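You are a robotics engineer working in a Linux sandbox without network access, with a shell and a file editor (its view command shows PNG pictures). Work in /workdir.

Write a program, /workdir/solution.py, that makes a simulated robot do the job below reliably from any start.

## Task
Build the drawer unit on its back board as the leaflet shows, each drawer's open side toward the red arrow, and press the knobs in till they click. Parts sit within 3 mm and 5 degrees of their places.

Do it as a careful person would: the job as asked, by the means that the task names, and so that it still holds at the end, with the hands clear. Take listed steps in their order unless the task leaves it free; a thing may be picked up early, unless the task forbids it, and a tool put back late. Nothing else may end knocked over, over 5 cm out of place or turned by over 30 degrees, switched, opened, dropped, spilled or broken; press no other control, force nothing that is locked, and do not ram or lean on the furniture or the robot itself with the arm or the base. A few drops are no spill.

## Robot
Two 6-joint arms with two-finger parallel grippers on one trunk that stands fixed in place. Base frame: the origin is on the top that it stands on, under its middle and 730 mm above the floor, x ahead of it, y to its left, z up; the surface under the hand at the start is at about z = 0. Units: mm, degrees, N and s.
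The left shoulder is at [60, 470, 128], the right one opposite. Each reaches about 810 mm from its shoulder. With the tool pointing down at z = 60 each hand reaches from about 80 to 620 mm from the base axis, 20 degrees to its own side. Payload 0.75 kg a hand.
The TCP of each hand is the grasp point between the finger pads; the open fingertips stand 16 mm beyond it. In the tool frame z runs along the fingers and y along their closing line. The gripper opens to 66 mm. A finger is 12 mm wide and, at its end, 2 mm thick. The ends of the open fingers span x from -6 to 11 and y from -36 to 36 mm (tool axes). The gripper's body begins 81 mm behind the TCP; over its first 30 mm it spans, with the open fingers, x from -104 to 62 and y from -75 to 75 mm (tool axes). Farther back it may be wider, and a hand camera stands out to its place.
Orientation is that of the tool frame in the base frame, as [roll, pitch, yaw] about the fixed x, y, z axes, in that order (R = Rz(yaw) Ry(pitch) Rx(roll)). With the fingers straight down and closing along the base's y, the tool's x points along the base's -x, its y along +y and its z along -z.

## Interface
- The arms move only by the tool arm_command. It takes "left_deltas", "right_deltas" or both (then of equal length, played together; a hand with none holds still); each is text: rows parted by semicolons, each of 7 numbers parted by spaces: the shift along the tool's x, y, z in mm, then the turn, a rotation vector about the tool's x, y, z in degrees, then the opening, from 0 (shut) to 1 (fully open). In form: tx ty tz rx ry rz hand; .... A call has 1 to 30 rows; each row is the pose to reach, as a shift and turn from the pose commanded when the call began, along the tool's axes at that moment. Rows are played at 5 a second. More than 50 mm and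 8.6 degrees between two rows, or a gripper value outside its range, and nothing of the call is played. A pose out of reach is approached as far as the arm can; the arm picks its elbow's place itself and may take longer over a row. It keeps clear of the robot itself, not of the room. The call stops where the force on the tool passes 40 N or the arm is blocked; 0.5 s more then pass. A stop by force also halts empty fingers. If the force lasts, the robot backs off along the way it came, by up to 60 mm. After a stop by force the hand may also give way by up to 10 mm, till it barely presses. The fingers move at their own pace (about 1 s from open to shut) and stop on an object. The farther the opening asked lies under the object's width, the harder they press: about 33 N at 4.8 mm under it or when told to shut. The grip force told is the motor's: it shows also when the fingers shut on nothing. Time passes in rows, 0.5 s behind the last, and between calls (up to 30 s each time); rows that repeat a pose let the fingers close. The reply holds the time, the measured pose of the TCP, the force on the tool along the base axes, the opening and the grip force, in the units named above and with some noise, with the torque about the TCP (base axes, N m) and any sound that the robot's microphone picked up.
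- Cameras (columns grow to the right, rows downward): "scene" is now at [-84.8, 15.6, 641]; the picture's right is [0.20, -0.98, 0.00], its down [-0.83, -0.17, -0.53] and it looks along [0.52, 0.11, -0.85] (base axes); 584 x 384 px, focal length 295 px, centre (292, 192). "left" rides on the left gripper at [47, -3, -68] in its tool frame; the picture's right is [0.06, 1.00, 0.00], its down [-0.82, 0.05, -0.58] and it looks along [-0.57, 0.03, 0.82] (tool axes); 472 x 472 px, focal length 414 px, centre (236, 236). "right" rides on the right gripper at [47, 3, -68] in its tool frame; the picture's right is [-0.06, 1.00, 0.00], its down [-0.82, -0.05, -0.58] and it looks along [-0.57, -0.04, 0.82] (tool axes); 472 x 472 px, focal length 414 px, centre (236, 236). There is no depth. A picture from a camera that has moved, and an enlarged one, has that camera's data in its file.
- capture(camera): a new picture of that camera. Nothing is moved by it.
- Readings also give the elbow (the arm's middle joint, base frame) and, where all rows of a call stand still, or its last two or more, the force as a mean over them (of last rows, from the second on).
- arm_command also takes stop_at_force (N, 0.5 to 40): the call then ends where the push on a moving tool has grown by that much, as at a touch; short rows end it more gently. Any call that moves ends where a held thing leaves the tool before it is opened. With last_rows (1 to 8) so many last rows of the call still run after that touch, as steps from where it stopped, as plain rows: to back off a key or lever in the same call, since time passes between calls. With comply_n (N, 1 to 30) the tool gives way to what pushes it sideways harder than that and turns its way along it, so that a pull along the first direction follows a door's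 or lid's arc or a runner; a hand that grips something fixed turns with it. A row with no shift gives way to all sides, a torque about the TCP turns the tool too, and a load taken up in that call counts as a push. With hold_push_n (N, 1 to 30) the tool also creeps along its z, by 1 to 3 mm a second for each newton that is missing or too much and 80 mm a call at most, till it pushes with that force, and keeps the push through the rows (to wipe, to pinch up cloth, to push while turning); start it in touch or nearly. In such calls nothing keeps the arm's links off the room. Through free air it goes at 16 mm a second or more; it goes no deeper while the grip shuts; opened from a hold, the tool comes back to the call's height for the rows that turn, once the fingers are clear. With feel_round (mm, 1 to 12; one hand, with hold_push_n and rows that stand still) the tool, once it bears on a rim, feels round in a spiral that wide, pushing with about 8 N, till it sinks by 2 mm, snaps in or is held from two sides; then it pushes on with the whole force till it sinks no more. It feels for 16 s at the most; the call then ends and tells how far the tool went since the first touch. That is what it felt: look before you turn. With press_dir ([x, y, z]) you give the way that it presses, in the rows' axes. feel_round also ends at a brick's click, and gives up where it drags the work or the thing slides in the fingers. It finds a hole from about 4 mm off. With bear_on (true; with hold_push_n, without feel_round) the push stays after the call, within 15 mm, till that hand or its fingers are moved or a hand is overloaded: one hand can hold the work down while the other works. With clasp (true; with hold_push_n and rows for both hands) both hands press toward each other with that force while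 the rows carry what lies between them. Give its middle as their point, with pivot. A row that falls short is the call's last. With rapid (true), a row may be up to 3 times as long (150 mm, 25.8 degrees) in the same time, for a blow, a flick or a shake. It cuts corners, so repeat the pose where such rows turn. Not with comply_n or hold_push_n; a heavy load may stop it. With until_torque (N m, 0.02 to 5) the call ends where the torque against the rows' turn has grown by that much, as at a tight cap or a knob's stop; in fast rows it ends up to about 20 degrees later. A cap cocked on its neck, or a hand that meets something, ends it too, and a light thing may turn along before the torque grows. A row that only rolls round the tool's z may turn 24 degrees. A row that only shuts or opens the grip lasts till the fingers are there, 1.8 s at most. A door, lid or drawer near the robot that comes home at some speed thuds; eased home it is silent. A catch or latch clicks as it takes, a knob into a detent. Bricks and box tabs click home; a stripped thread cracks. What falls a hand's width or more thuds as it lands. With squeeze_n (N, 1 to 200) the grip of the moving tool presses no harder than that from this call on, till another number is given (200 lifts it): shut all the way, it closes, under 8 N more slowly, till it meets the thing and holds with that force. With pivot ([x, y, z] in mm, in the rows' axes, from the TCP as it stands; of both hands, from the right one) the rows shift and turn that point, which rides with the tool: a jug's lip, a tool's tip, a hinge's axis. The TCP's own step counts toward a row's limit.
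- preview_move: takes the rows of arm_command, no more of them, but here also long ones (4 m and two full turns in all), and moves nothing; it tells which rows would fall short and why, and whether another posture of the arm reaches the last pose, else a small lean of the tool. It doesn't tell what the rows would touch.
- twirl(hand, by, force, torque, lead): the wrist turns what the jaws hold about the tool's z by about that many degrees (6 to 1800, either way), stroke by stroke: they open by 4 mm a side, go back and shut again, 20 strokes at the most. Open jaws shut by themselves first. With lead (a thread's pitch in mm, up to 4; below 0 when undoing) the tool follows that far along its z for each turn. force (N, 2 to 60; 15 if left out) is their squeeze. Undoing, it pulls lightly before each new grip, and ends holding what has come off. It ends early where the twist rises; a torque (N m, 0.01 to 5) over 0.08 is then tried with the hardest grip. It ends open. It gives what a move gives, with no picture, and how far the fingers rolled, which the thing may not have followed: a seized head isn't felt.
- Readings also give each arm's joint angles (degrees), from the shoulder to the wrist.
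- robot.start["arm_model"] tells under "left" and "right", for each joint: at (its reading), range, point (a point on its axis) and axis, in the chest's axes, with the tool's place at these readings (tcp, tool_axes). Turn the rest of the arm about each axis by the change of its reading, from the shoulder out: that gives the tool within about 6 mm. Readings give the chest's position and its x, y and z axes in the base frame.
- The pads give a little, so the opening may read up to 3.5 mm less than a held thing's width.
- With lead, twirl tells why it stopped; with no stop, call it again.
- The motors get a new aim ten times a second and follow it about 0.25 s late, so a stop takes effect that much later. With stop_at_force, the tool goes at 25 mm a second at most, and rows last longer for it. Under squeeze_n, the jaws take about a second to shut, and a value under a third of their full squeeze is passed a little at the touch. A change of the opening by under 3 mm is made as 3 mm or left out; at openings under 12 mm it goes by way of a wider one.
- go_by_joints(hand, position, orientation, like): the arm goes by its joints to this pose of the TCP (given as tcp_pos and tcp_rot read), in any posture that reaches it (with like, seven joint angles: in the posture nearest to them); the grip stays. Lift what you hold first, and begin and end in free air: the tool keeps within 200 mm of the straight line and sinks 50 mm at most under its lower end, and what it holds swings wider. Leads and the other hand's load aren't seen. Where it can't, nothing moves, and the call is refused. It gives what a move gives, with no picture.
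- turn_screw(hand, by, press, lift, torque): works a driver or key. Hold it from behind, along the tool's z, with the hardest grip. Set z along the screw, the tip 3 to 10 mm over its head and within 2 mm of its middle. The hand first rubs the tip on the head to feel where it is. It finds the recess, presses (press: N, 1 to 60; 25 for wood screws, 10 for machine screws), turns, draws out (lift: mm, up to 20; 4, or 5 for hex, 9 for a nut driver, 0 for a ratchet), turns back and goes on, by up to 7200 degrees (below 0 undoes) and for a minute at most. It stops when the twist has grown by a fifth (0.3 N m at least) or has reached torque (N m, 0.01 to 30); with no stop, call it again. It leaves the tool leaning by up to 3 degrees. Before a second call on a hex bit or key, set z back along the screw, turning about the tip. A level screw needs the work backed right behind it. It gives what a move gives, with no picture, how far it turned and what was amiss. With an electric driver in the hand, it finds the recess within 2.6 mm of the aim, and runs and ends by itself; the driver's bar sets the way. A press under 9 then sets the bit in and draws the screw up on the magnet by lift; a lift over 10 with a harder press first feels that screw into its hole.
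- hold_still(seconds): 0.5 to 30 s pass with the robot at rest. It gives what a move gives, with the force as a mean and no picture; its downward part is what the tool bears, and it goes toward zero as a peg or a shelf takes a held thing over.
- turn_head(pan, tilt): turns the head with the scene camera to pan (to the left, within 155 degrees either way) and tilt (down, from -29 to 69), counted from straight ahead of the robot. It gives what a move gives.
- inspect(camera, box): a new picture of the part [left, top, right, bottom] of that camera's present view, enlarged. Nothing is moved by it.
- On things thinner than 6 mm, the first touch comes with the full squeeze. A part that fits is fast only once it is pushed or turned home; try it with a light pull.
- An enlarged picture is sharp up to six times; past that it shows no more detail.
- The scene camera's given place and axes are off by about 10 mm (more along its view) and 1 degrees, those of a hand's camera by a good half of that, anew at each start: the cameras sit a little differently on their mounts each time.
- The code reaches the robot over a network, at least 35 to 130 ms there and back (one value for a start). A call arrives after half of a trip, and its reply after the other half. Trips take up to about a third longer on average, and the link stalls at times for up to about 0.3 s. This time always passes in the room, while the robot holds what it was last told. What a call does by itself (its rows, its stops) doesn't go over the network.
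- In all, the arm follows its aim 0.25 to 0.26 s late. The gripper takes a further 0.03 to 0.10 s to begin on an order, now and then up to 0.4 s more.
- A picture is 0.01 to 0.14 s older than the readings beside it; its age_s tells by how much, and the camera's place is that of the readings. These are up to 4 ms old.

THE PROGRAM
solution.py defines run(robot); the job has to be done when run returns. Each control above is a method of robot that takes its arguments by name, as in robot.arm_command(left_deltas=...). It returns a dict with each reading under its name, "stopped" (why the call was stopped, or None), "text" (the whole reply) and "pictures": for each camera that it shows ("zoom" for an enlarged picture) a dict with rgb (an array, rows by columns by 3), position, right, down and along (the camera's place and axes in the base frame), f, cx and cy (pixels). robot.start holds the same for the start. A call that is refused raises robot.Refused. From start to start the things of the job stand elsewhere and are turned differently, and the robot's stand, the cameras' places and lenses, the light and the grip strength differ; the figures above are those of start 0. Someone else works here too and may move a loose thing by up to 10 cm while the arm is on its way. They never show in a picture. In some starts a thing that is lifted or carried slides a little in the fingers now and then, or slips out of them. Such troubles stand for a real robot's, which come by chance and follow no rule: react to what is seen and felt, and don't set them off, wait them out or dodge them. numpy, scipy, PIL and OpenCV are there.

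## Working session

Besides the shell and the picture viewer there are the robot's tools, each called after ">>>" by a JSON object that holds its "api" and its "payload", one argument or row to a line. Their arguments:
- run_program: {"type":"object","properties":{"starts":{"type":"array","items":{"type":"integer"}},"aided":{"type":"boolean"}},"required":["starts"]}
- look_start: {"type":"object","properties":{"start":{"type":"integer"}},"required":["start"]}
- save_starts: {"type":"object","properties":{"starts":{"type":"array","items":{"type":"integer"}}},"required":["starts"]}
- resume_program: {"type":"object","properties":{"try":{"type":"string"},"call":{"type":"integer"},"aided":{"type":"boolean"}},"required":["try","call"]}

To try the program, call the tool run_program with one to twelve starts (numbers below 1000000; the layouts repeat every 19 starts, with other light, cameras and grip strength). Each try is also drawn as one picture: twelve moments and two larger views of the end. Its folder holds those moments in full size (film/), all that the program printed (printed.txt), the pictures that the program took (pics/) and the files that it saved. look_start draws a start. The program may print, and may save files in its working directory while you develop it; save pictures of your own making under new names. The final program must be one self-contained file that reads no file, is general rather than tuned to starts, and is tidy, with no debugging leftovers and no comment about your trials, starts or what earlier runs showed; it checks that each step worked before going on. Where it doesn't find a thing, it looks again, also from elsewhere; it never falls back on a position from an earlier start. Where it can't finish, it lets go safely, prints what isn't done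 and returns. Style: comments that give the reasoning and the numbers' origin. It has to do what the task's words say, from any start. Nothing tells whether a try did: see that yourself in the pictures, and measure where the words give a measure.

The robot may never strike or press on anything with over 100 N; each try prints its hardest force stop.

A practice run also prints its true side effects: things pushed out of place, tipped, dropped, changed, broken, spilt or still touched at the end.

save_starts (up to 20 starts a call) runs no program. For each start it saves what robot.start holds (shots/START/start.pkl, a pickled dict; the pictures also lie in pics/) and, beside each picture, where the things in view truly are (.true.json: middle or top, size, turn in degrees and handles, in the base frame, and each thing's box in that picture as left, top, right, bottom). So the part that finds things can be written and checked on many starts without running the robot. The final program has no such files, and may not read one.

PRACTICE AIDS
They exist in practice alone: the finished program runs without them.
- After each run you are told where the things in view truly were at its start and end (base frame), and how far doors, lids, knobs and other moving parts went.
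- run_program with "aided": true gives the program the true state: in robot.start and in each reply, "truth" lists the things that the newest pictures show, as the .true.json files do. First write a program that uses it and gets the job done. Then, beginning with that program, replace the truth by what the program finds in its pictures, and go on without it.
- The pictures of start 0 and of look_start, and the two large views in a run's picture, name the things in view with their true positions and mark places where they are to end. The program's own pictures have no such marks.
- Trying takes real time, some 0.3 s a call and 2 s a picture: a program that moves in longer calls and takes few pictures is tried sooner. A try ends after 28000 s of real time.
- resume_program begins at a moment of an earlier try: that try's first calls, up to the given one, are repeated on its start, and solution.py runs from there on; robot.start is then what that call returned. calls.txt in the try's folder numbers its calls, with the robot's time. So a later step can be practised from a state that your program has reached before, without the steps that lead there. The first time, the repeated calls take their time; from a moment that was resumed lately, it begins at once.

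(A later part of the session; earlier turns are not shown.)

View /workdir/tmp/m0.png

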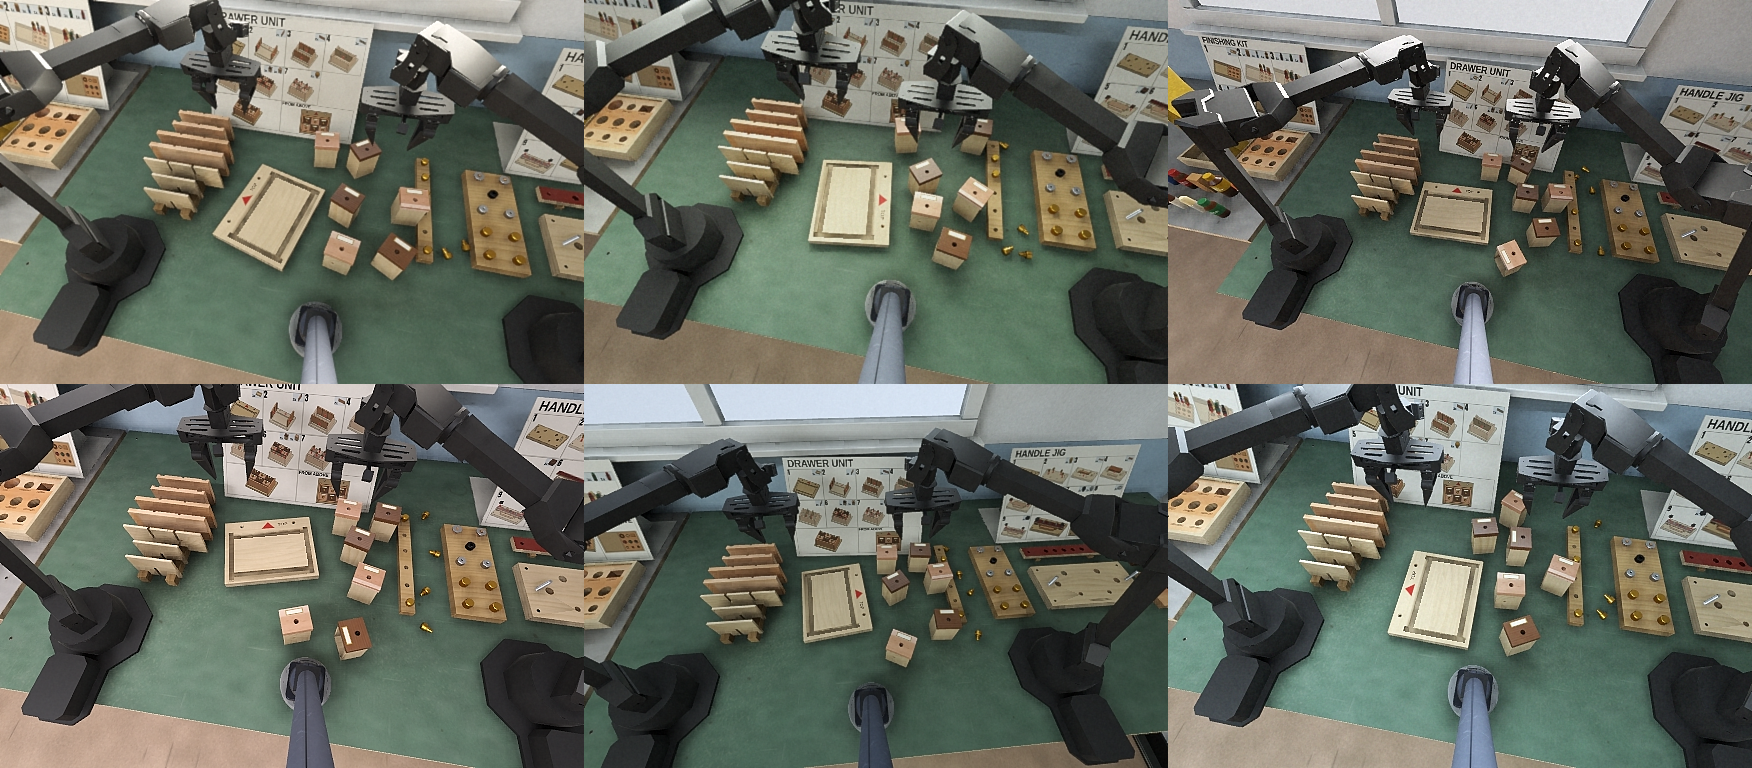

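```bash
cd /workdir && cat > solution.py <<'E'
import numpy as np
from scipy.spatial.transform import Rotation as Rot
def rows(d,n,g=1):
    return ';'.join(' '.join('%.3f'%v for v in list(np.array(d)*(i+1)/n)+[g]) for i in range(n))
def run(robot):
    print([m for m in dir(robot) if not m.startswith('_')])
    print(robot.start.get('truth'))
    r=robot.arm_command(left_deltas=rows([100,200,-80,0,0,0],8),right_deltas=rows([60,-330,-80,0,0,0],8))
    print(r['text']); print(r.keys(), r['pictures'].keys())
    r=robot.capture(camera='scene'); print(r['text'])
    print(r.get('truth'))
    for box in ([200,0,390,140],[205,0,300,70],[285,10,380,80],[205,60,300,130],[280,70,375,140],[205,160,330,275],[135,100,245,225],[310,125,440,285],[405,150,480,275]):
        r=robot.inspect(camera='scene',box=box); p=r['pictures']['zoom']; print(p['rgb'].shape,p['f'],p['cx'],p['cy'],r['t'] if 't' in r else None)
E
```

```text
(no output)
```

>>> {"api": "run_program", "payload": {
  "starts": [0],
  "aided": true
}}

```text
start 0: the program ran to its end; ended at 3 s after 11 calls; force stops 0; side effects: none; picture: runs/002_start0/film.png
truly, at the start (base frame, mm): grooved back board middle [241.0, 149.0, 9.0], turned -15.0 degrees; short divider middle [207.0, 385.0, 46.0], turned -90.0 degrees; short divider middle [248.0, 385.0, 46.0], turned -90.0 degrees; long divider middle [289.0, 385.0, 46.0], turned -90.0 degrees; cross board middle [330.0, 385.0, 50.0], turned -90.0 degrees; cross board middle [371.0, 385.0, 50.0], turned -90.0 degrees; side board middle [412.0, 385.0, 50.0], turned -90.0 degrees; side board middle [453.0, 385.0, 50.0], turned -90.0 degrees; pale drawer middle [155.0, -26.0, 44.0], turned -102.0 degrees; dark drawer middle [170.0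, -136.0, 44.0], turned -119.0 degrees; pale drawer middle [301.0, -169.0, 44.0], turned -86.0 degrees; dark drawer middle [274.0, -24.0, 44.0], turned -114.0 degrees; pale drawer middle [434.0, 46.0, 44.0], turned -83.0 degrees; dark drawer middle [425.0, -52.0, 44.0], turned -55.0 degrees; brass knob middle [210.0, -215.0, 23.0], turned 90.0 degrees; brass knob middle [220.0, -264.0, 9.0], turned 30.0 degrees
truly, at the end (base frame, mm): grooved back board middle [241.0, 149.0, 9.0], turned -15.0 degrees; short divider middle [207.0, 385.0, 46.0], turned -90.0 degrees; short divider middle [248.0, 385.0, 46.0], turned -90.0 degrees; long divider middle [289.0, 385.0, 46.0], turned -90.0 degrees; cross board middle [330.0, 385.0, 50.0], turned -90.0 degrees; cross board middle [371.0, 385.0, 50.0], turned -90.0 degrees; side board middle [412.0, 385.0, 50.0], turned -90.0 degrees; side board middle [453.0, 385.0, 50.0], turned -90.0 degrees; pale drawer middle [155.0, -26.0, 44.0], turned -102.0 degrees; dark drawer middle [170.0, -136.0, 44.0], turned -119.0 degrees; pale drawer middle [301.0, -169.0, 44.0], turned -86.0 degrees; dark drawer middle [274.0, -24.0, 44.0], turned -114.0 degrees; pale drawer middle [434.0, 46.0, 44.0], turned -83.0 degrees; dark drawer middle [425.0, -52.0, 44.0], turned -55.0 degrees; brass knob middle [210.0, -215.0, 23.0], turned 90.0 degrees; brass knob middle [220.0, -264.0, 9.0], turned 30.0 degrees
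0, 149.0, 9.0], 'size': [230.0, 185.0, 18.0], 'yaw': -15.0, 'tilt': 0, 'foot_top_z': [0.0, 18.0]}, {'name': 'short divider', 'centre': [207.0, 385.0, 46.0], 'size': [109.0, 6.0, 75.0], 'yaw': -90.0, 'tilt': 0, 'foot_top_z': [8.0, 83.0]}, {'name': 'short divider', 'centre': [248.0, 385.0, 46.0], 'size': [109.0, 6.0, 75.0], 'yaw': -90.0, 'tilt': 0, 'foot_top_z': [8.0, 83.0]}, {'name': 'long divider', 'centre': [289.0, 385.0, 46.0], 'size': [193.0, 6.0, 75.0], 'yaw': -90.0, 'tilt': 0, 'foot_top_z': [8.0, 83.0]}, {'name': 'cross board', 'centre': [330.0, 385.0, 50.0], 'size': [193.0, 12.0, 83.0], 'yaw': -90.0, 'tilt': 0, 'foot_top_z': [8.0, 91.0]}, {'name': 'cross board', 'centre': [371.0, 385.0, 50.0], 'size': [193.0, 12.0, 83.0], 'yaw': -90.0, 'tilt': 0, 'foot_top_z': [8.0, 91.0]}, {'name': 'side board', 'centre': [412.0, 385.0, 50.0], 'size': [142.0, 12.0, 83.0], 'yaw': -90.0, 'tilt': 0, 'foot_top_z': [8.0, 91.0]}, {'name': 'side board', 'centre': [453.0, 385.0, 50.0], 'size': [142.0, 12.0, 83.0], 'yaw': -90.0, 'tilt': 0, 'foot_top_z': [8.0, 91.0]}, {'name': 'pale drawer', 'centre': [155.0, -26.0, 44.0], 'size': [61.0, 51.0, 88.0], 'yaw': -102.0, 'tilt': 0, 'foot_top_z': [0.0, 89.0]}, {'name': 'dark drawer', 'centre': [170.0, -136.0, 44.0], 'size': [61.0, 51.0, 88.0], 'yaw': -119.0, 'tilt': 0, 'foot_top_z': [0.0, 89.0]}, {'name': 'pale drawer', 'centre': [301.0, -169.0, 44.0], 'size': [61.0, 51.0, 88.0], 'yaw': -86.0, 'tilt': 0, 'foot_top_z': [0.0, 89.0]}, {'name': 'dark drawer', 'centre': [274.0, -24.0, 44.0], 'size': [61.0, 51.0, 88.0], 'yaw': -114.0, 'tilt': 0, 'foot_top_z': [0.0, 89.0]}, {'name': 'pale drawer', 'centre': [434.0, 46.0, 44.0], 'size': [61.0, 51.0, 88.0], 'yaw': -83.0, 'tilt': 0, 'foot_top_z': [0.0, 89.0]}, {'name': 'dark drawer', 'centre': [425.0, -52.0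, 44.0], 'size': [61.0, 51.0, 88.0], 'yaw': -55.0, 'tilt': 0, 'foot_top_z': [0.0, 89.0]}, {'name': 'brass knob', 'centre': [210.0, -215.0, 23.0], 'size': [18.0, 18.0, 26.0], 'yaw': 90.0, 'tilt': 0, 'foot_top_z': [10.0, 36.0]}, {'name': 'brass knob', 'centre': [220.0, -264.0, 9.0], 'size': [18.0, 18.0, 26.0], 'yaw': 30.0, 'tilt': 90, 'foot_top_z': [0.0, 18.0]}]
(384, 584, 3) 808.6 283.8 526.6 None
(384, 584, 3) 1617.2 508.7 1053.3 None
(384, 584, 3) 1617.2 69.8 998.4 None
(384, 584, 3) 1617.2 508.7 724.1 None
(384, 584, 3) 1617.2 97.3 669.3 None
(384, 584, 3) 984.4 373.8 106.9 None
(384, 584, 3) 905.7 605.3 282.6 None
(384, 584, 3) 707.5 92.8 160.8 None
(384, 584, 3) 905.7 -170.3 129.0 None
```

```bash
cd /workdir && ls -R runs/002_start0 | head -70; cut -c1-400 runs/002_start0/printed.txt; cat runs/002_start0/calls.txt | cut -c1-200
cat > mont.py <<'E'
import sys
from PIL import Image, ImageDraw
out=sys.argv[1]; cols=int(sys.argv[2]); fs=sys.argv[3:]
sc=1.0
if fs[0].startswith('x') and fs[0][1].isdigit(): sc=float(fs[0][1:]); fs=fs[1:]
ims=[Image.open(f).convert('RGB') for f in fs]
ims=[i.resize((int(i.width*sc),int(i.height*sc)),Image.LANCZOS) if sc!=1 else i for i in ims]
w=max(i.width for i in ims);h=max(i.height for i in ims)
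rows=(len(ims)+cols-1)//cols
M=Image.new('RGB',(w*cols,h*rows))
for k,i in enumerate(ims):
    ImageDraw.Draw(i).text((2,2),fs[k].split('/')[-1],fill=(255,255,0))
    M.paste(i,((k%cols)*w,(k//cols)*h))
M.save(out)
E
python3 mont.py tmp/a.png 3 runs/002_start0/pics/*zoom*.png
```

```text
runs/002_start0:
calls.txt
film
film.png
pics
printed.txt
solution.py

runs/002_start0/film:
00_0s.png
01_0s.png
02_0s.png
03_2s.png
04_2s.png
05_2s.png
06_2s.png
07_2s.png
08_2s.png
09_3s.png
10_3s.png
11_3s.png

runs/002_start0/pics:
000_left.json
000_left.png
000_right.json
000_right.png
000_scene.json
000_scene.png
002_scene.json
002_scene.png
003_zoom.json
003_zoom.png
004_zoom.json
004_zoom.png
005_zoom.json
005_zoom.png
006_zoom.json
006_zoom.png
007_zoom.json
007_zoom.png
008_zoom.json
008_zoom.png
009_zoom.json
009_zoom.png
010_zoom.json
010_zoom.png
011_zoom.json
011_zoom.png
['Refused', 'start']
[{'name': 'grooved back board', 'centre': [241.0, 149.0, 9.0], 'size': [230.0, 185.0, 18.0], 'yaw': -15.0, 'tilt': 0, 'foot_top_z': [0.0, 18.0]}, {'name': 'short divider', 'centre': [207.0, 385.0, 46.0], 'size': [109.0, 6.0, 75.0], 'yaw': -90.0, 'tilt': 0, 'foot_top_z': [8.0, 83.0]}, {'name': 'short divider', 'centre': [248.0, 385.0, 46.0], 'size': [109.0, 6.0, 75.0], 'yaw': -90.0, 'tilt': 0, 'foo
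t: 2.2
left_tcp_pos: [279.0, 463.2, 295.4]
left_tcp_rot: [180.0, -0.7, 179.9]
left_contact_force: [6.8, 0.1, 1.6]
left_torque: [0.07, -0.26, 0.0]
left_grip_width: 66.0
left_finger_force: 0.0
left_joint angles: [1.8, -24.5, 0.0, 101.1, 0.0, 104.1, 1.6]
left_elbow: [-10.0, 471.9, 426.0]
right_tcp_pos: [286.6, -414.6, 292.3]
right_tcp_rot: [179.7, -0.6, -179.7]
right_contact_force: [9.0, 3.2, 4.3]
right_torque: [0.04, -0.3, -0.07]
right_grip_width: 66.0
right_finger_force: 0.1
right_joint angles: [13.4, -22.1, 0.0, 99.9, 0.4, 102.9, 13.2]
right_elbow: [4.1, -483.1, 428.0]
left joints allow a turn about the tool's z of: [170.0, -170.0]
right joints allow a turn about the tool's z of: [160.0, -180.0]
chest position: [-0.0, -0.1, 128.0]
chest axes: [[1.0, 0.0, 0.0], [0.0, 1.0, 0.0], [0.0, 0.0, 1.0]]
head pan, tilt: [11.7, 58.1]
dict_keys(['stopped', 'text', 't', 'left_tcp_pos', 'left_tcp_rot', 'left_contact_force', 'left_torque', 'left_grip_width', 'left_finger_force', 'left_joint angles', 'left_elbow', 'right_tcp_pos', 'right_tcp_rot', 'right_contact_force', 'right_torque', 'right_grip_width', 'right_finger_force', 'right_joint angles', 'right_elbow', "left joints allow a turn about the tool's z of", "right joints allow
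taken
[{'name': 'grooved back board', 'centre': [241.0, 149.0, 9.0], 'size': [230.0, 185.0, 18.0], 'yaw': -15.0, 'tilt': 0, 'foot_top_z': [0.0, 18.0]}, {'name': 'short divider', 'centre': [207.0, 385.0, 46.0], 'size': [109.0, 6.0, 75.0], 'yaw': -90.0, 'tilt': 0, 'foot_top_z': [8.0, 83.0]}, {'name': 'short divider', 'centre': [248.0, 385.0, 46.0], 'size': [109.0, 6.0, 75.0], 'yaw': -90.0, 'tilt': 0, 'foo
(384, 584, 3) 808.6 283.8 526.6 None
(384, 584, 3) 1617.2 508.7 1053.3 None
(384, 584, 3) 1617.2 69.8 998.4 None
(384, 584, 3) 1617.2 508.7 724.1 None
(384, 584, 3) 1617.2 97.3 669.3 None
(384, 584, 3) 984.4 373.8 106.9 None
(384, 584, 3) 905.7 605.3 282.6 None
(384, 584, 3) 707.5 92.8 160.8 None
(384, 584, 3) 905.7 -170.3 129.0 None
1 2.2 s arm_command
2 2.2 s capture
3 2.3 s inspect
4 2.4 s inspect
5 2.5 s inspect
6 2.6 s inspect
7 2.7 s inspect
8 2.8 s inspect
9 2.8 s inspect
10 2.9 s inspect
11 3.0 s inspect
```

View /workdir/tmp/a.png

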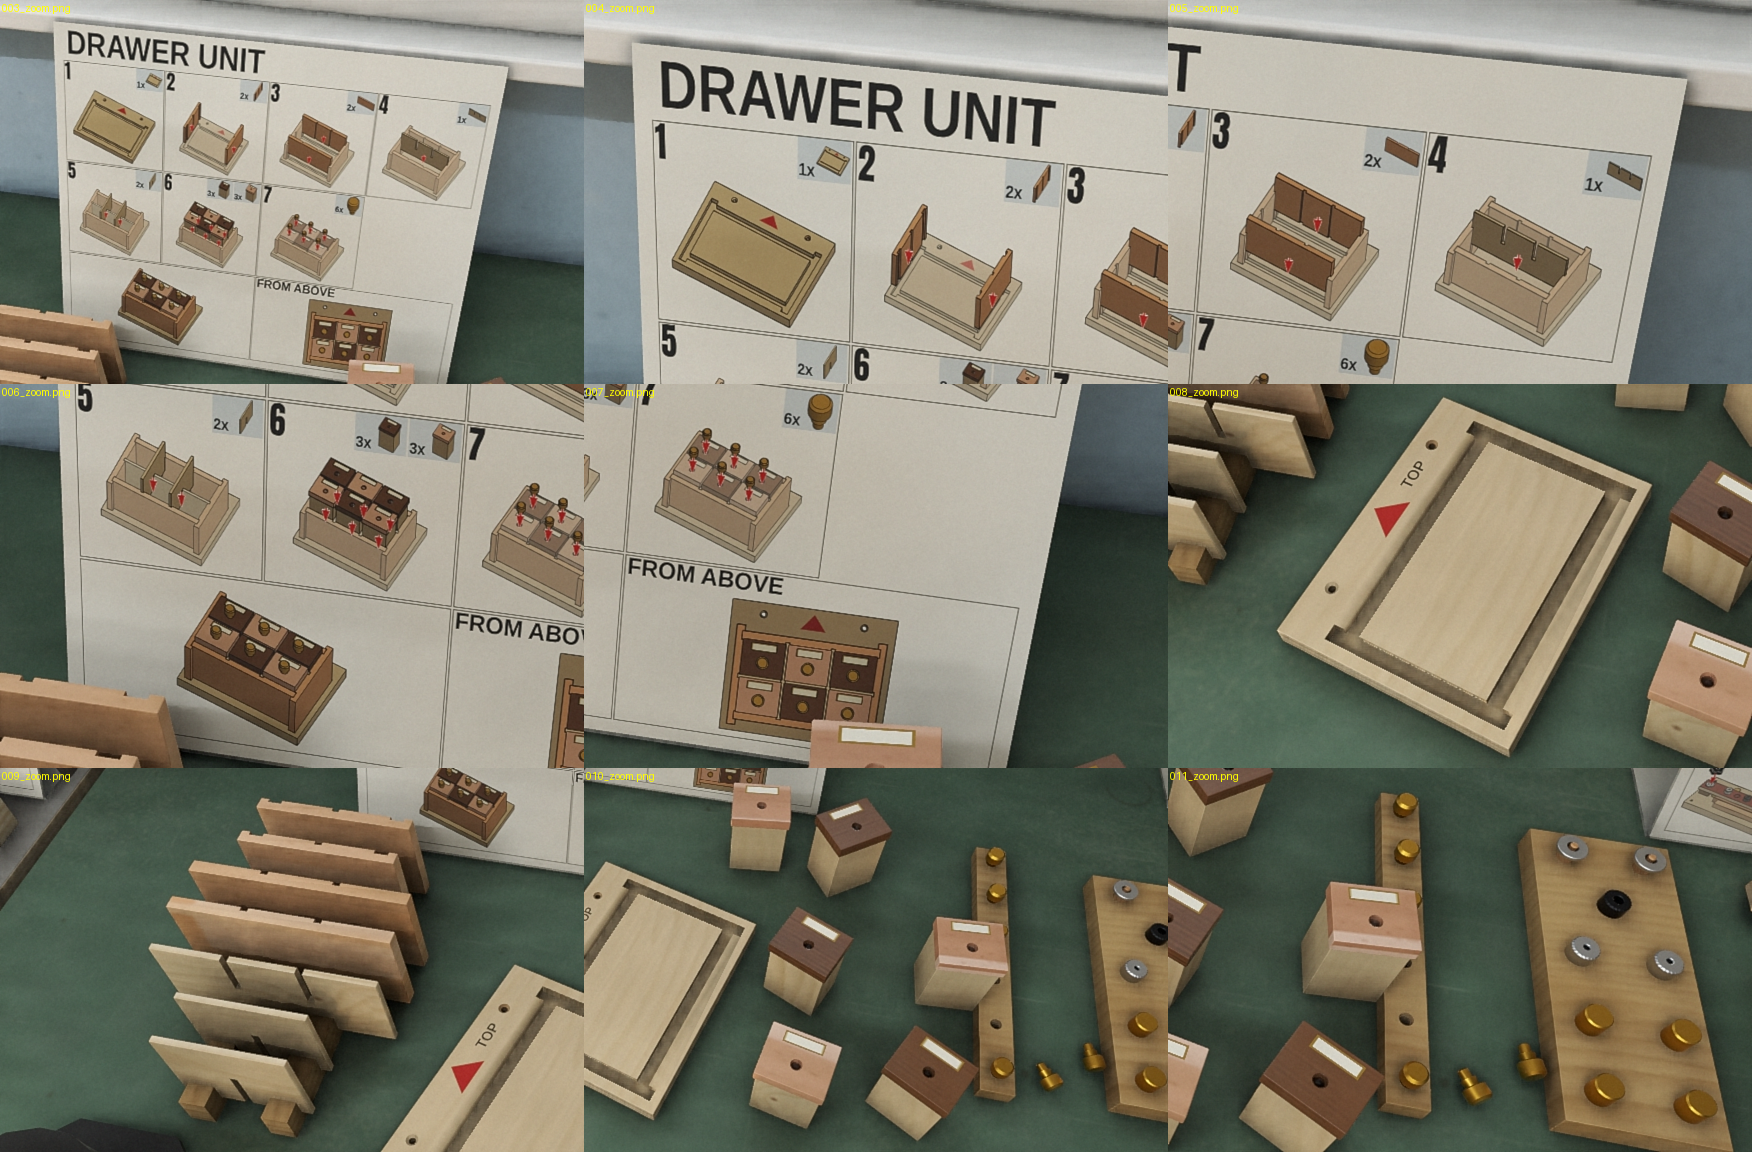

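```bash
cd /workdir && cat > devlib.py <<'E'
import numpy as np, pickle
from scipy.spatial.transform import Rotation as Rot
def rpy(a): return Rot.from_euler('xyz',a,degrees=True).as_matrix()
def Rz(a): return Rot.from_euler('z',a,degrees=True).as_matrix()
def Ry(a): return Rot.from_euler('y',a,degrees=True).as_matrix()
def Rx(a): return Rot.from_euler('x',a,degrees=True).as_matrix()
DOWN=np.diag([-1.,1,-1])
class Dev:
    def __init__(s,robot):
        s.robot=robot; s.r=robot.start; s.log=[]; s.g={'left':1,'right':1}
        s.log.append(('start',{k:v for k,v in robot.start.items()}))
    def pose(s,h): return np.array(s.r[h+'_tcp_pos']),rpy(s.r[h+'_tcp_rot'])
    def cmd(s,**k):
        s.r=s.robot.arm_command(**k); s.log.append(('cmd',k,s.r)); return s.r
    def rel(s,h,d,rv=(0,0,0),g=None,step=30,rstep=7,hold=0,**k):
        if g is not None: s.g[h]=g
        d=np.array(d,float); rv=np.array(rv,float)
        n=int(max(1,np.ceil(np.linalg.norm(d)/step),np.ceil(np.linalg.norm(rv)/rstep)))
        rows=[list(d*(i+1)/n)+list(rv*(i+1)/n)+[s.g[h]] for i in range(n)]
        rows+=[rows[-1]]*hold
        return s.cmd(**{h+'_deltas':';'.join(' '.join('%.3f'%v for v in r) for r in rows)},**k)
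    def go(s,h,p,R=None,**k):
        p0,R0=s.pose(h)
        if R is None: R=R0
        return s.rel(h,R0.T@(np.array(p)-p0),np.degrees(Rot.from_matrix(R0.T@R).as_rotvec()),**k)
    def cap(s,c,box=None,tag=''):
        r=s.robot.capture(camera=c) if box is None else s.robot.inspect(camera=c,box=box)
        p=list(r['pictures'].values())[0]
        s.log.append(('pic',c,tag,p,s.r,r.get('truth'))); return p
    def save(s,name='log.pkl'): pickle.dump(s.log,open(name,'wb'))
E
cat > exp.py <<'E'
def run(robot):
    D=Dev(robot)
    D.go('right',[280,-400,280],DOWN)
    D.go('left',[200,500,300],DOWN)
    for box in ([205,160,302,224],[235,160,332,224],[205,215,302,279],[150,105,247,169],[135,155,232,219],[355,225,452,289]):
        D.cap('scene',box)
    D.go('left',[150,149,230],DOWN@Ry(15)); print(D.r['text']); D.cap('left')
    D.go('left',[150,149,130],DOWN@Ry(15)); D.cap('left')
    D.go('left',[150,149,230],DOWN@Ry(15))
    D.go('left',[260,385,230],DOWN@Ry(15)); D.cap('left')
    D.go('left',[330,330,230],Rz(90)@DOWN@Ry(25)); D.cap('left');print(D.r['text'])
    D.go('left',[350,350,130],Rz(90)@DOWN); D.cap('left');print(D.r['text'])
    D.go('left',[430,350,130],Rz(90)@DOWN); D.cap('left');print(D.r['text'])
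    D.go('left',[250,350,130],Rz(90)@DOWN); D.cap('left');print(D.r['text'])
    D.go('right',[200,-270,150],DOWN); D.cap('right')
    D.go('right',[200,-265,50],DOWN); D.cap('right')
    D.go('right',[200,-270,180],DOWN)
    D.go('right',[400,-250,180],Rz(160)@DOWN);print(D.r['text'])
    D.go('right',[400,-160,130],Rz(170)@DOWN); D.cap('right')
    D.save()
E
cat devlib.py exp.py > solution.py
```

```text
(no output)
```

>>> {"api": "run_program", "payload": {
  "starts": [0]
}}

```text
start 0: the program ran to its end; ended at 34 s after 31 calls; force stops 0; side effects: none; picture: runs/003_start0/film.png
truly, at the start (base frame, mm): grooved back board middle [241.0, 149.0, 9.0], turned -15.0 degrees; short divider middle [207.0, 385.0, 46.0], turned -90.0 degrees; short divider middle [248.0, 385.0, 46.0], turned -90.0 degrees; long divider middle [289.0, 385.0, 46.0], turned -90.0 degrees; cross board middle [330.0, 385.0, 50.0], turned -90.0 degrees; cross board middle [371.0, 385.0, 50.0], turned -90.0 degrees; side board middle [412.0, 385.0, 50.0], turned -90.0 degrees; side board middle [453.0, 385.0, 50.0], turned -90.0 degrees; pale drawer middle [155.0, -26.0, 44.0], turned -102.0 degrees; dark drawer middle [170.0, -136.0, 44.0], turned -119.0 degrees; pale drawer middle [301.0, -169.0, 44.0], turned -86.0 degrees; dark drawer middle [274.0, -24.0, 44.0], turned -114.0 degrees; pale drawer middle [434.0, 46.0, 44.0], turned -83.0 degrees; dark drawer middle [425.0, -52.0, 44.0], turned -55.0 degrees; brass knob middle [210.0, -215.0, 23.0], turned 90.0 degrees; brass knob middle [220.0, -264.0, 9.0], turned 30.0 degrees
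truly, at the end (base frame, mm): grooved back board middle [241.0, 149.0, 9.0], turned -15.0 degrees; short divider middle [207.0, 385.0, 46.0], turned -90.0 degrees; short divider middle [248.0, 385.0, 46.0], turned -90.0 degrees; long divider middle [289.0, 385.0, 46.0], turned -90.0 degrees; cross board middle [330.0, 385.0, 50.0], turned -90.0 degrees; cross board middle [371.0, 385.0, 50.0], turned -90.0 degrees; side board middle [412.0, 385.0, 50.0], turned -90.0 degrees; side board middle [453.0, 385.0, 50.0], turned -90.0 degrees; pale drawer middle [155.0, -26.0, 44.0], turned -102.0 degrees; dark drawer middle [170.0, -136.0, 44.0], turned -119.0 degrees; pale drawer middle [301.0, -169.0, 44.0], turned -86.0 degrees; dark drawer middle [274.0, -24.0, 44.0], turned -114.0 degrees; pale drawer middle [434.0, 46.0, 44.0], turned -83.0 degrees; dark drawer middle [425.0, -52.0, 44.0], turned -55.0 degrees; brass knob middle [210.0, -215.0, 23.0], turned 90.0 degrees; brass knob middle [220.0, -264.0, 9.0], turned 30.0 degrees
rn about the tool's z of: [280.0, -60.0]
chest position: [-0.0, -0.1, 128.0]
chest axes: [[1.0, 0.0, 0.0], [0.0, 1.0, 0.0], [0.0, 0.0, 1.0]]
head pan, tilt: [11.7, 58.1]
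t: 20.7
left_tcp_pos: [425.6, 349.7, 123.9]
left_tcp_rot: [179.5, 0.6, -89.9]
left_contact_force: [-9.8, 2.8, -3.6]
left_torque: [-0.15, -0.2, 0.04]
left_grip_width: 66.0
left_finger_force: 0.1
left_joint angles: [18.4, 8.2, 0.0, 99.8, -0.4, 72.6, 108.6]
left_elbow: [157.1, 438.1, 416.1]
right_tcp_pos: [280.6, -400.9, 279.5]
right_tcp_rot: [179.4, -0.4, 179.7]
right_contact_force: [4.5, 1.9, 1.4]
right_torque: [0.03, -0.15, -0.03]
right_grip_width: 66.0
right_finger_force: 0.1
right_joint angles: [16.8, -23.3, 0.0, 103.3, 0.7, 100.2, 17.2]
right_elbow: [-1.0, -488.0, 427.0]
left joints allow a turn about the tool's z of: [280.0, -60.0]
chest position: [-0.0, -0.1, 128.0]
chest axes: [[1.0, 0.0, 0.0], [0.0, 1.0, 0.0], [0.0, 0.0, 1.0]]
head pan, tilt: [11.7, 58.1]
t: 22.6
left_tcp_pos: [258.9, 352.2, 127.3]
left_tcp_rot: [179.7, 0.6, -90.0]
left_contact_force: [7.9, -4.3, -0.1]
left_torque: [-0.06, -0.24, -0.05]
left_grip_width: 66.0
left_finger_force: 0.0
left_joint angles: [30.9, -20.4, 0.0, 130.5, -0.3, 70.4, 121.0]
left_elbow: [17.9, 495.0, 429.9]
right_tcp_pos: [280.5, -400.9, 279.6]
right_tcp_rot: [179.4, -0.4, 179.7]
right_contact_force: [4.1, 1.7, 0.9]
right_torque: [0.0, -0.12, -0.05]
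right_grip_width: 66.0
right_finger_force: 0.2
right_joint angles: [16.8, -23.3, 0.0, 103.3, 0.7, 100.2, 17.2]
right_elbow: [-0.8, -489.0, 426.8]
left joints allow a turn about the tool's z of: [290.0, -50.0]
chest position: [-0.0, -0.1, 128.0]
chest axes: [[1.0, 0.0, 0.0], [0.0, 1.0, 0.0], [0.0, 0.0, 1.0]]
head pan, tilt: [11.7, 58.1]
t: 33.0
left_tcp_pos: [256.3, 352.5, 126.8]
left_tcp_rot: [179.7, 0.6, -90.1]
left_contact_force: [6.0, -3.1, -2.0]
left_torque: [-0.01, -0.08, -0.05]
left_grip_width: 66.0
left_finger_force: 0.2
left_joint angles: [31.1, -20.8, 0.0, 131.0, -0.3, 70.5, 121.1]
left_elbow: [16.0, 495.8, 430.0]
right_tcp_pos: [399.2, -249.5, 189.5]
right_tcp_rot: [-178.5, 0.2, -20.4]
right_contact_force: [-10.2, -6.0, -5.7]
right_torque: [0.08, -0.33, -0.04]
right_grip_width: 66.0
right_finger_force: 0.1
right_joint angles: [32.5, 8.2, 0.0, 87.0, 1.0, 83.7, -127.3]
right_elbow: [146.0, -414.9, 416.0]
right joints allow a turn about the tool's z of: [300.0, -40.0]
chest position: [-0.0, -0.1, 128.0]
chest axes: [[1.0, 0.0, 0.0], [0.0, 1.0, 0.0], [0.0, 0.0, 1.0]]
head pan, tilt: [11.7, 58.1]
```

```bash
cd /workdir; ls runs/003_start0 runs/003_start0/pics | tr '\n' ' '; python3 mont.py tmp/a.png 3 runs/003_start0/pics/*zoom*.png;  python3 mont.py tmp/b.png 4 $(ls runs/003_start0/pics/*{left,right}*.png | grep -v 000_)
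```

```text
runs/003_start0: calls.txt film film.png log.pkl pics printed.txt solution.py  runs/003_start0/pics: 000_left.json 000_left.png 000_right.json 000_right.png 000_scene.json 000_scene.png 004_zoom.json 004_zoom.png 005_zoom.json 005_zoom.png 006_zoom.json 006_zoom.png 007_zoom.json 007_zoom.png 008_zoom.json 008_zoom.png 009_zoom.json 009_zoom.png 011_left.json 011_left.png 014_left.json 014_left.png 017_left.json 017_left.png 020_left.json 020_left.png 022_left.json 022_left.png 024_left.json 024_left.png 026_left.json 026_left.png 029_right.json 029_right.png 031_right.json 031_right.png 036_right.json 036_right.png 
```

View /workdir/tmp/a.png

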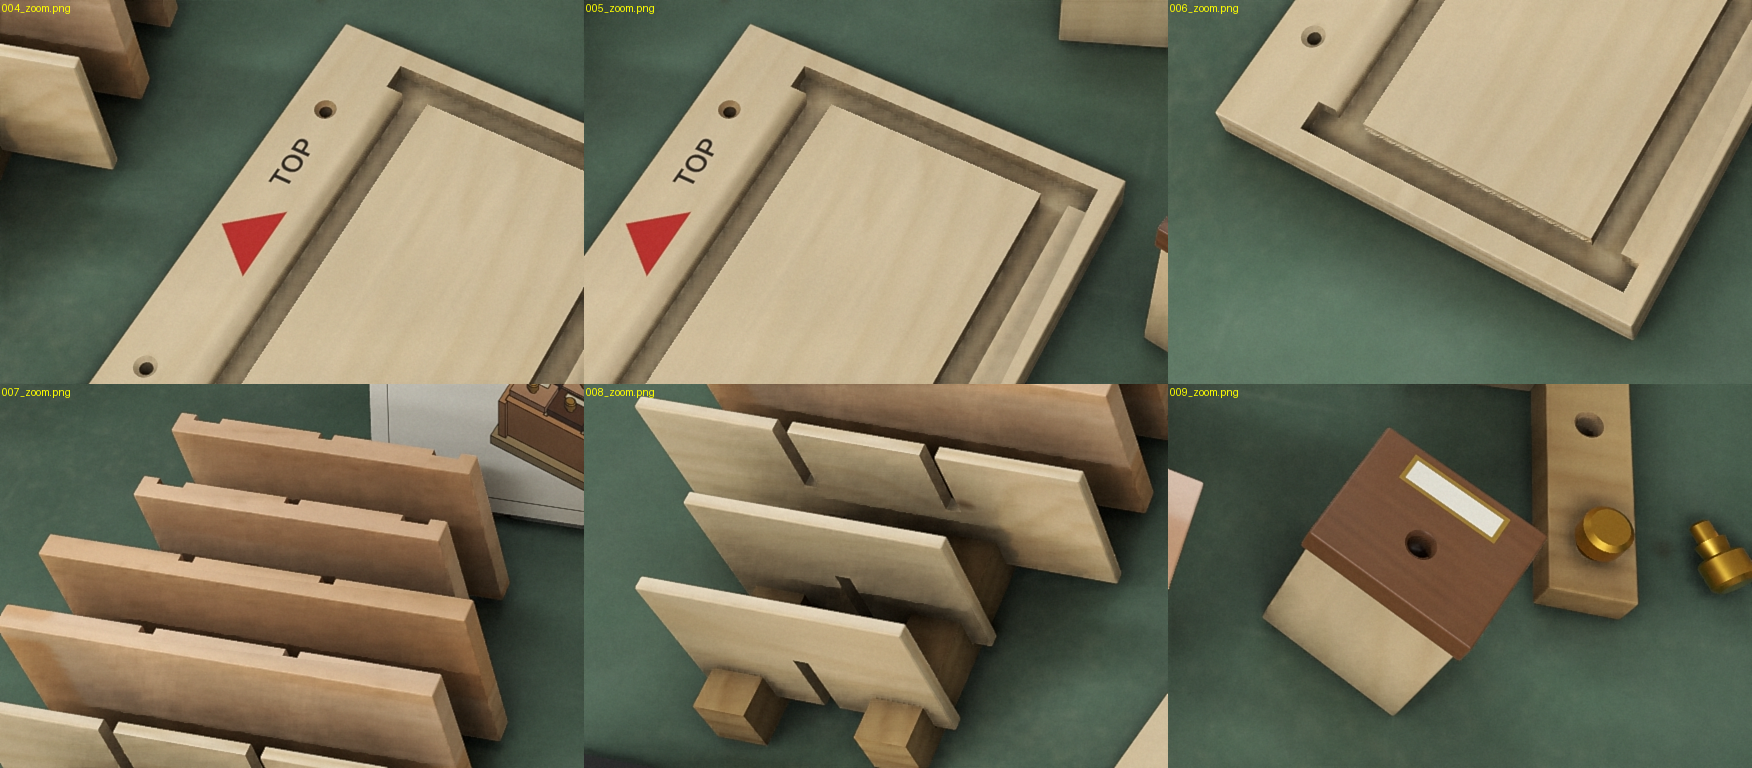

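View /workdir/tmp/b.png

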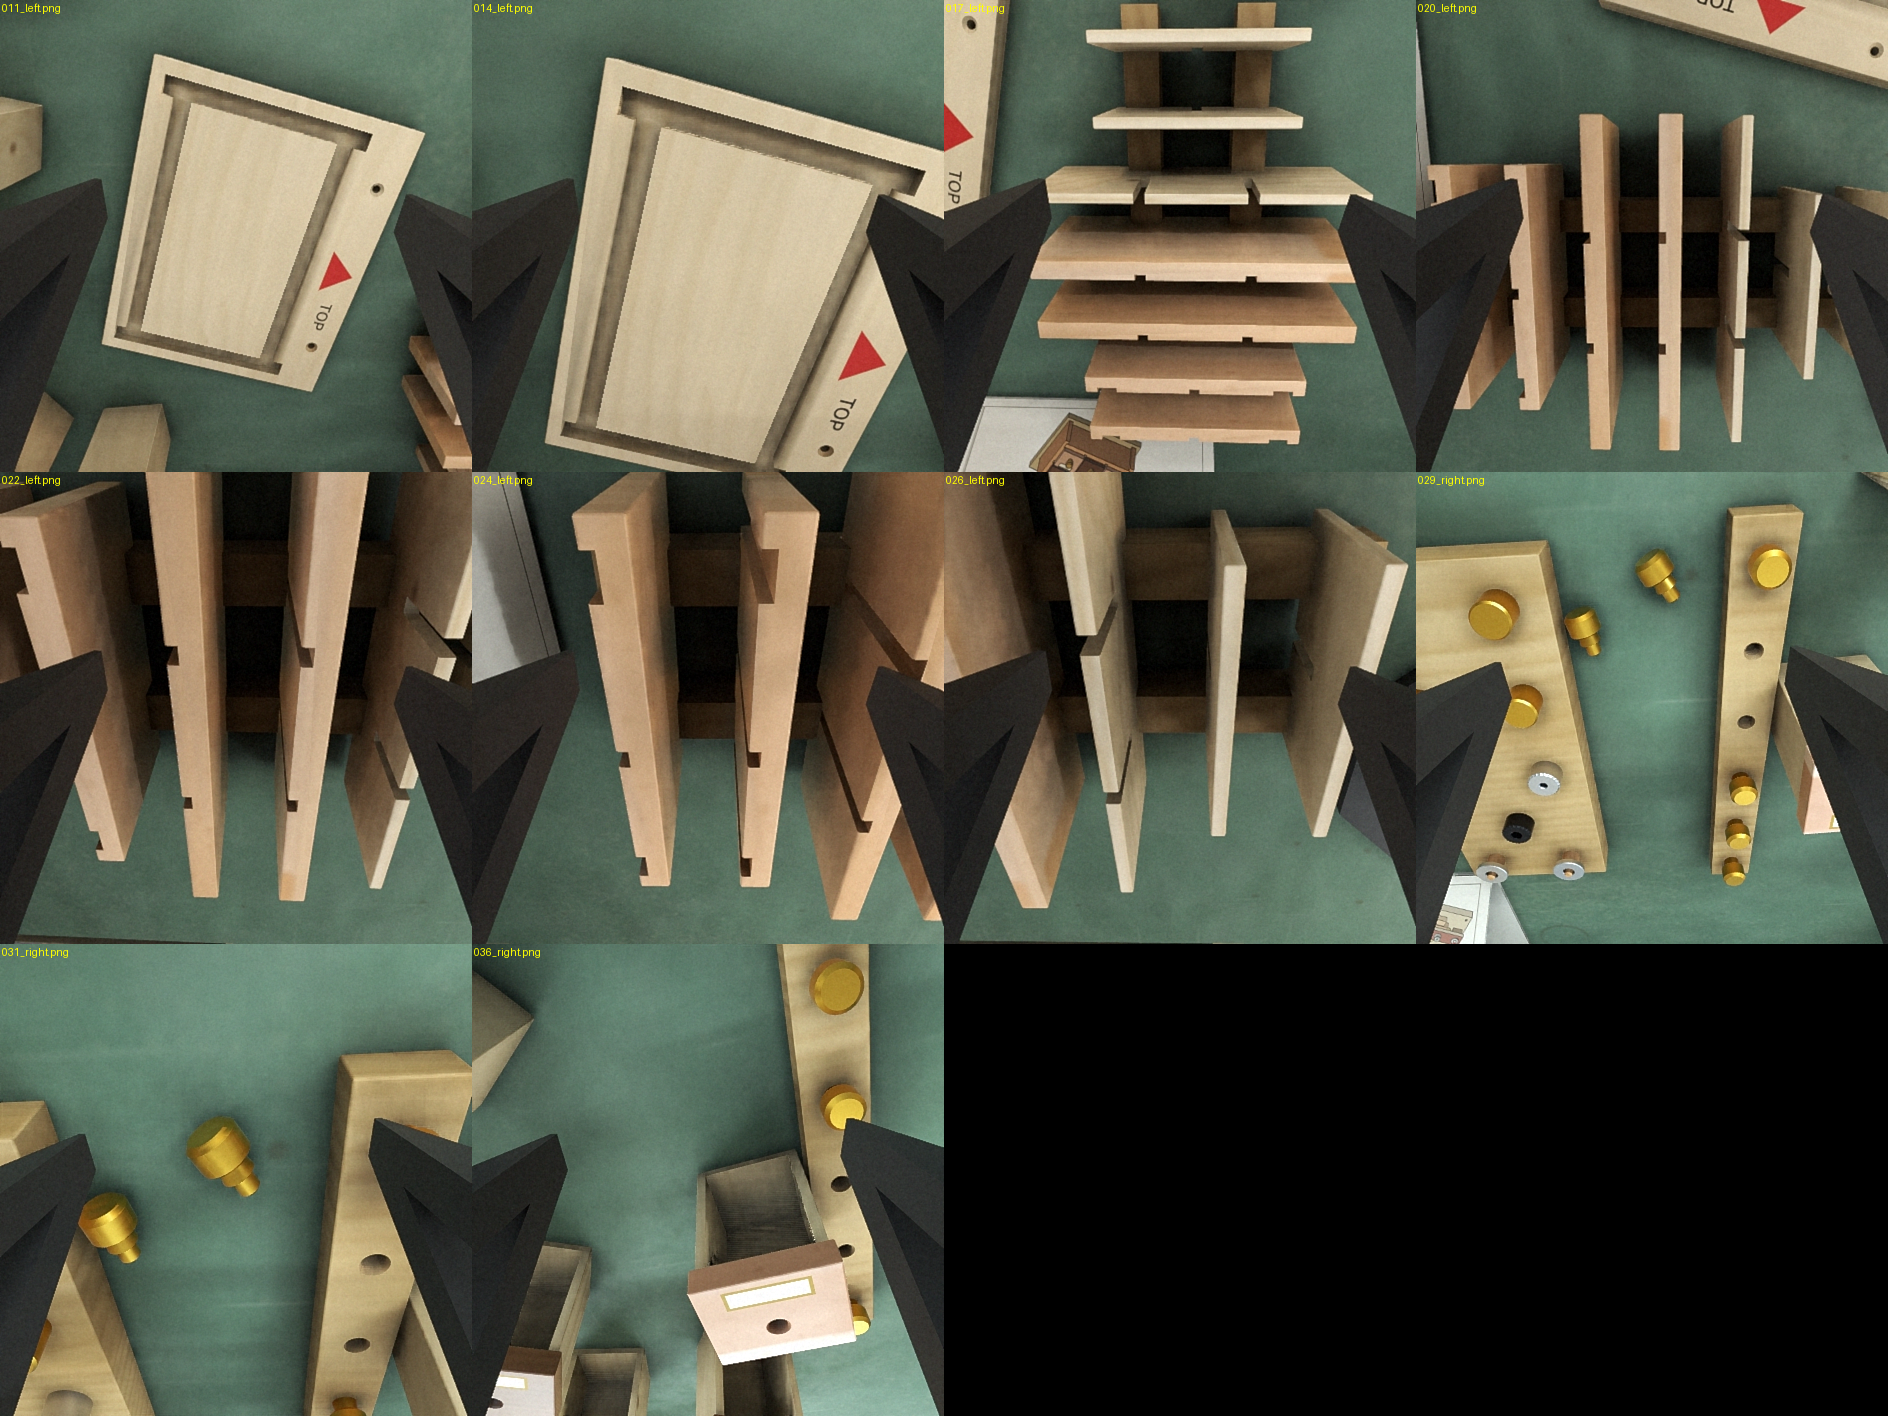

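```bash
cd /workdir && cat > exp.py <<'E'
def run(robot):
    D=Dev(robot)
    D.go('right',[280,-400,280],DOWN)
    B=np.array([241,149,18.]); RB=Rz(-15)
    def look(h,target,dist,Rt,boxes=(None,)):
        # tool pose such that target is on the camera axis
        al=np.array([-0.568,0.036,0.822]);
        p=np.array(target)-Rt@al*(dist-82.7)
        D.go(h,p,Rt); D.go(h,p,Rt)
        for b in boxes: D.cap(h,b)
    Q=[None,[0,0,236,236],[236,0,472,236],[0,236,236,472],[236,236,472,472]]
    look('left',B,300,RB@DOWN@Ry(34),[None,[86,56,386,416]])
    look('left',B+RB@[95,55,0],130,RB@DOWN@Ry(34),[None,[118,118,354,354]])
    look('left',B+RB@[95,-68,0],130,RB@DOWN@Ry(34),[None,[118,118,354,354]])
    look('left',B+RB@[95,-68,0],130,RB@DOWN@Ry(-10),[None,[118,118,354,354]])
    look('left',B+RB@[95,55,0],130,RB@DOWN@Ry(-10),[None,[118,118,354,354]])
    look('left',B+RB@[0,0,0],250,RB@Rz(90)@DOWN,[None])
    look('left',B+RB@[95,50,0],130,RB@Rz(90)@DOWN,[None,[118,118,354,354]])
    D.go('left',[250,250,220],Rz(90)@DOWN)
    look('left',[400,385,91],200,Rz(90)@DOWN@Ry(34),[None,[118,118,354,354]])
    look('left',[310,385,91],260,Rz(90)@DOWN@Ry(34),[None,[118,118,354,354]])
    D.save()
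E
cat devlib.py exp.py > solution.py
```

```text
(no output)
```

>>> {"api": "run_program", "payload": {
  "starts": [0]
}}

```text
start 0: the program ran to its end; ended at 31 s after 37 calls; force stops 0; side effects: none; picture: runs/004_start0/film.png
truly, at the start (base frame, mm): grooved back board middle [241.0, 149.0, 9.0], turned -15.0 degrees; short divider middle [207.0, 385.0, 46.0], turned -90.0 degrees; short divider middle [248.0, 385.0, 46.0], turned -90.0 degrees; long divider middle [289.0, 385.0, 46.0], turned -90.0 degrees; cross board middle [330.0, 385.0, 50.0], turned -90.0 degrees; cross board middle [371.0, 385.0, 50.0], turned -90.0 degrees; side board middle [412.0, 385.0, 50.0], turned -90.0 degrees; side board middle [453.0, 385.0, 50.0], turned -90.0 degrees; pale drawer middle [155.0, -26.0, 44.0], turned -102.0 degrees; dark drawer middle [170.0, -136.0, 44.0], turned -119.0 degrees; pale drawer middle [301.0, -169.0, 44.0], turned -86.0 degrees; dark drawer middle [274.0, -24.0, 44.0], turned -114.0 degrees; pale drawer middle [434.0, 46.0, 44.0], turned -83.0 degrees; dark drawer middle [425.0, -52.0, 44.0], turned -55.0 degrees; brass knob middle [210.0, -215.0, 23.0], turned 90.0 degrees; brass knob middle [220.0, -264.0, 9.0], turned 30.0 degrees
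truly, at the end (base frame, mm): grooved back board middle [241.0, 149.0, 9.0], turned -15.0 degrees; short divider middle [207.0, 385.0, 46.0], turned -90.0 degrees; short divider middle [248.0, 385.0, 46.0], turned -90.0 degrees; long divider middle [289.0, 385.0, 46.0], turned -90.0 degrees; cross board middle [330.0, 385.0, 50.0], turned -90.0 degrees; cross board middle [371.0, 385.0, 50.0], turned -90.0 degrees; side board middle [412.0, 385.0, 50.0], turned -90.0 degrees; side board middle [453.0, 385.0, 50.0], turned -90.0 degrees; pale drawer middle [155.0, -26.0, 44.0], turned -102.0 degrees; dark drawer middle [170.0, -136.0, 44.0], turned -119.0 degrees; pale drawer middle [301.0, -169.0, 44.0], turned -86.0 degrees; dark drawer middle [264.0, -29.0, 44.0], turned -105.0 degrees; pale drawer middle [408.0, 18.0, 44.0], turned -91.0 degrees; dark drawer middle [424.0, -53.0, 44.0], turned -54.0 degrees; brass knob middle [210.0, -215.0, 23.0], turned 90.0 degrees; brass knob middle [220.0, -264.0, 9.0], turned 30.0 degrees
```

```bash
cd /workdir && cat > rp.sh <<'E'
#!/bin/bash
# list non-start pictures of a run
ls $1/pics/*.png | grep -v /000_
E
chmod +x rp.sh; python3 mont.py tmp/b.png 4 $(./rp.sh runs/004_start0)
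```

```text
(no output)
```

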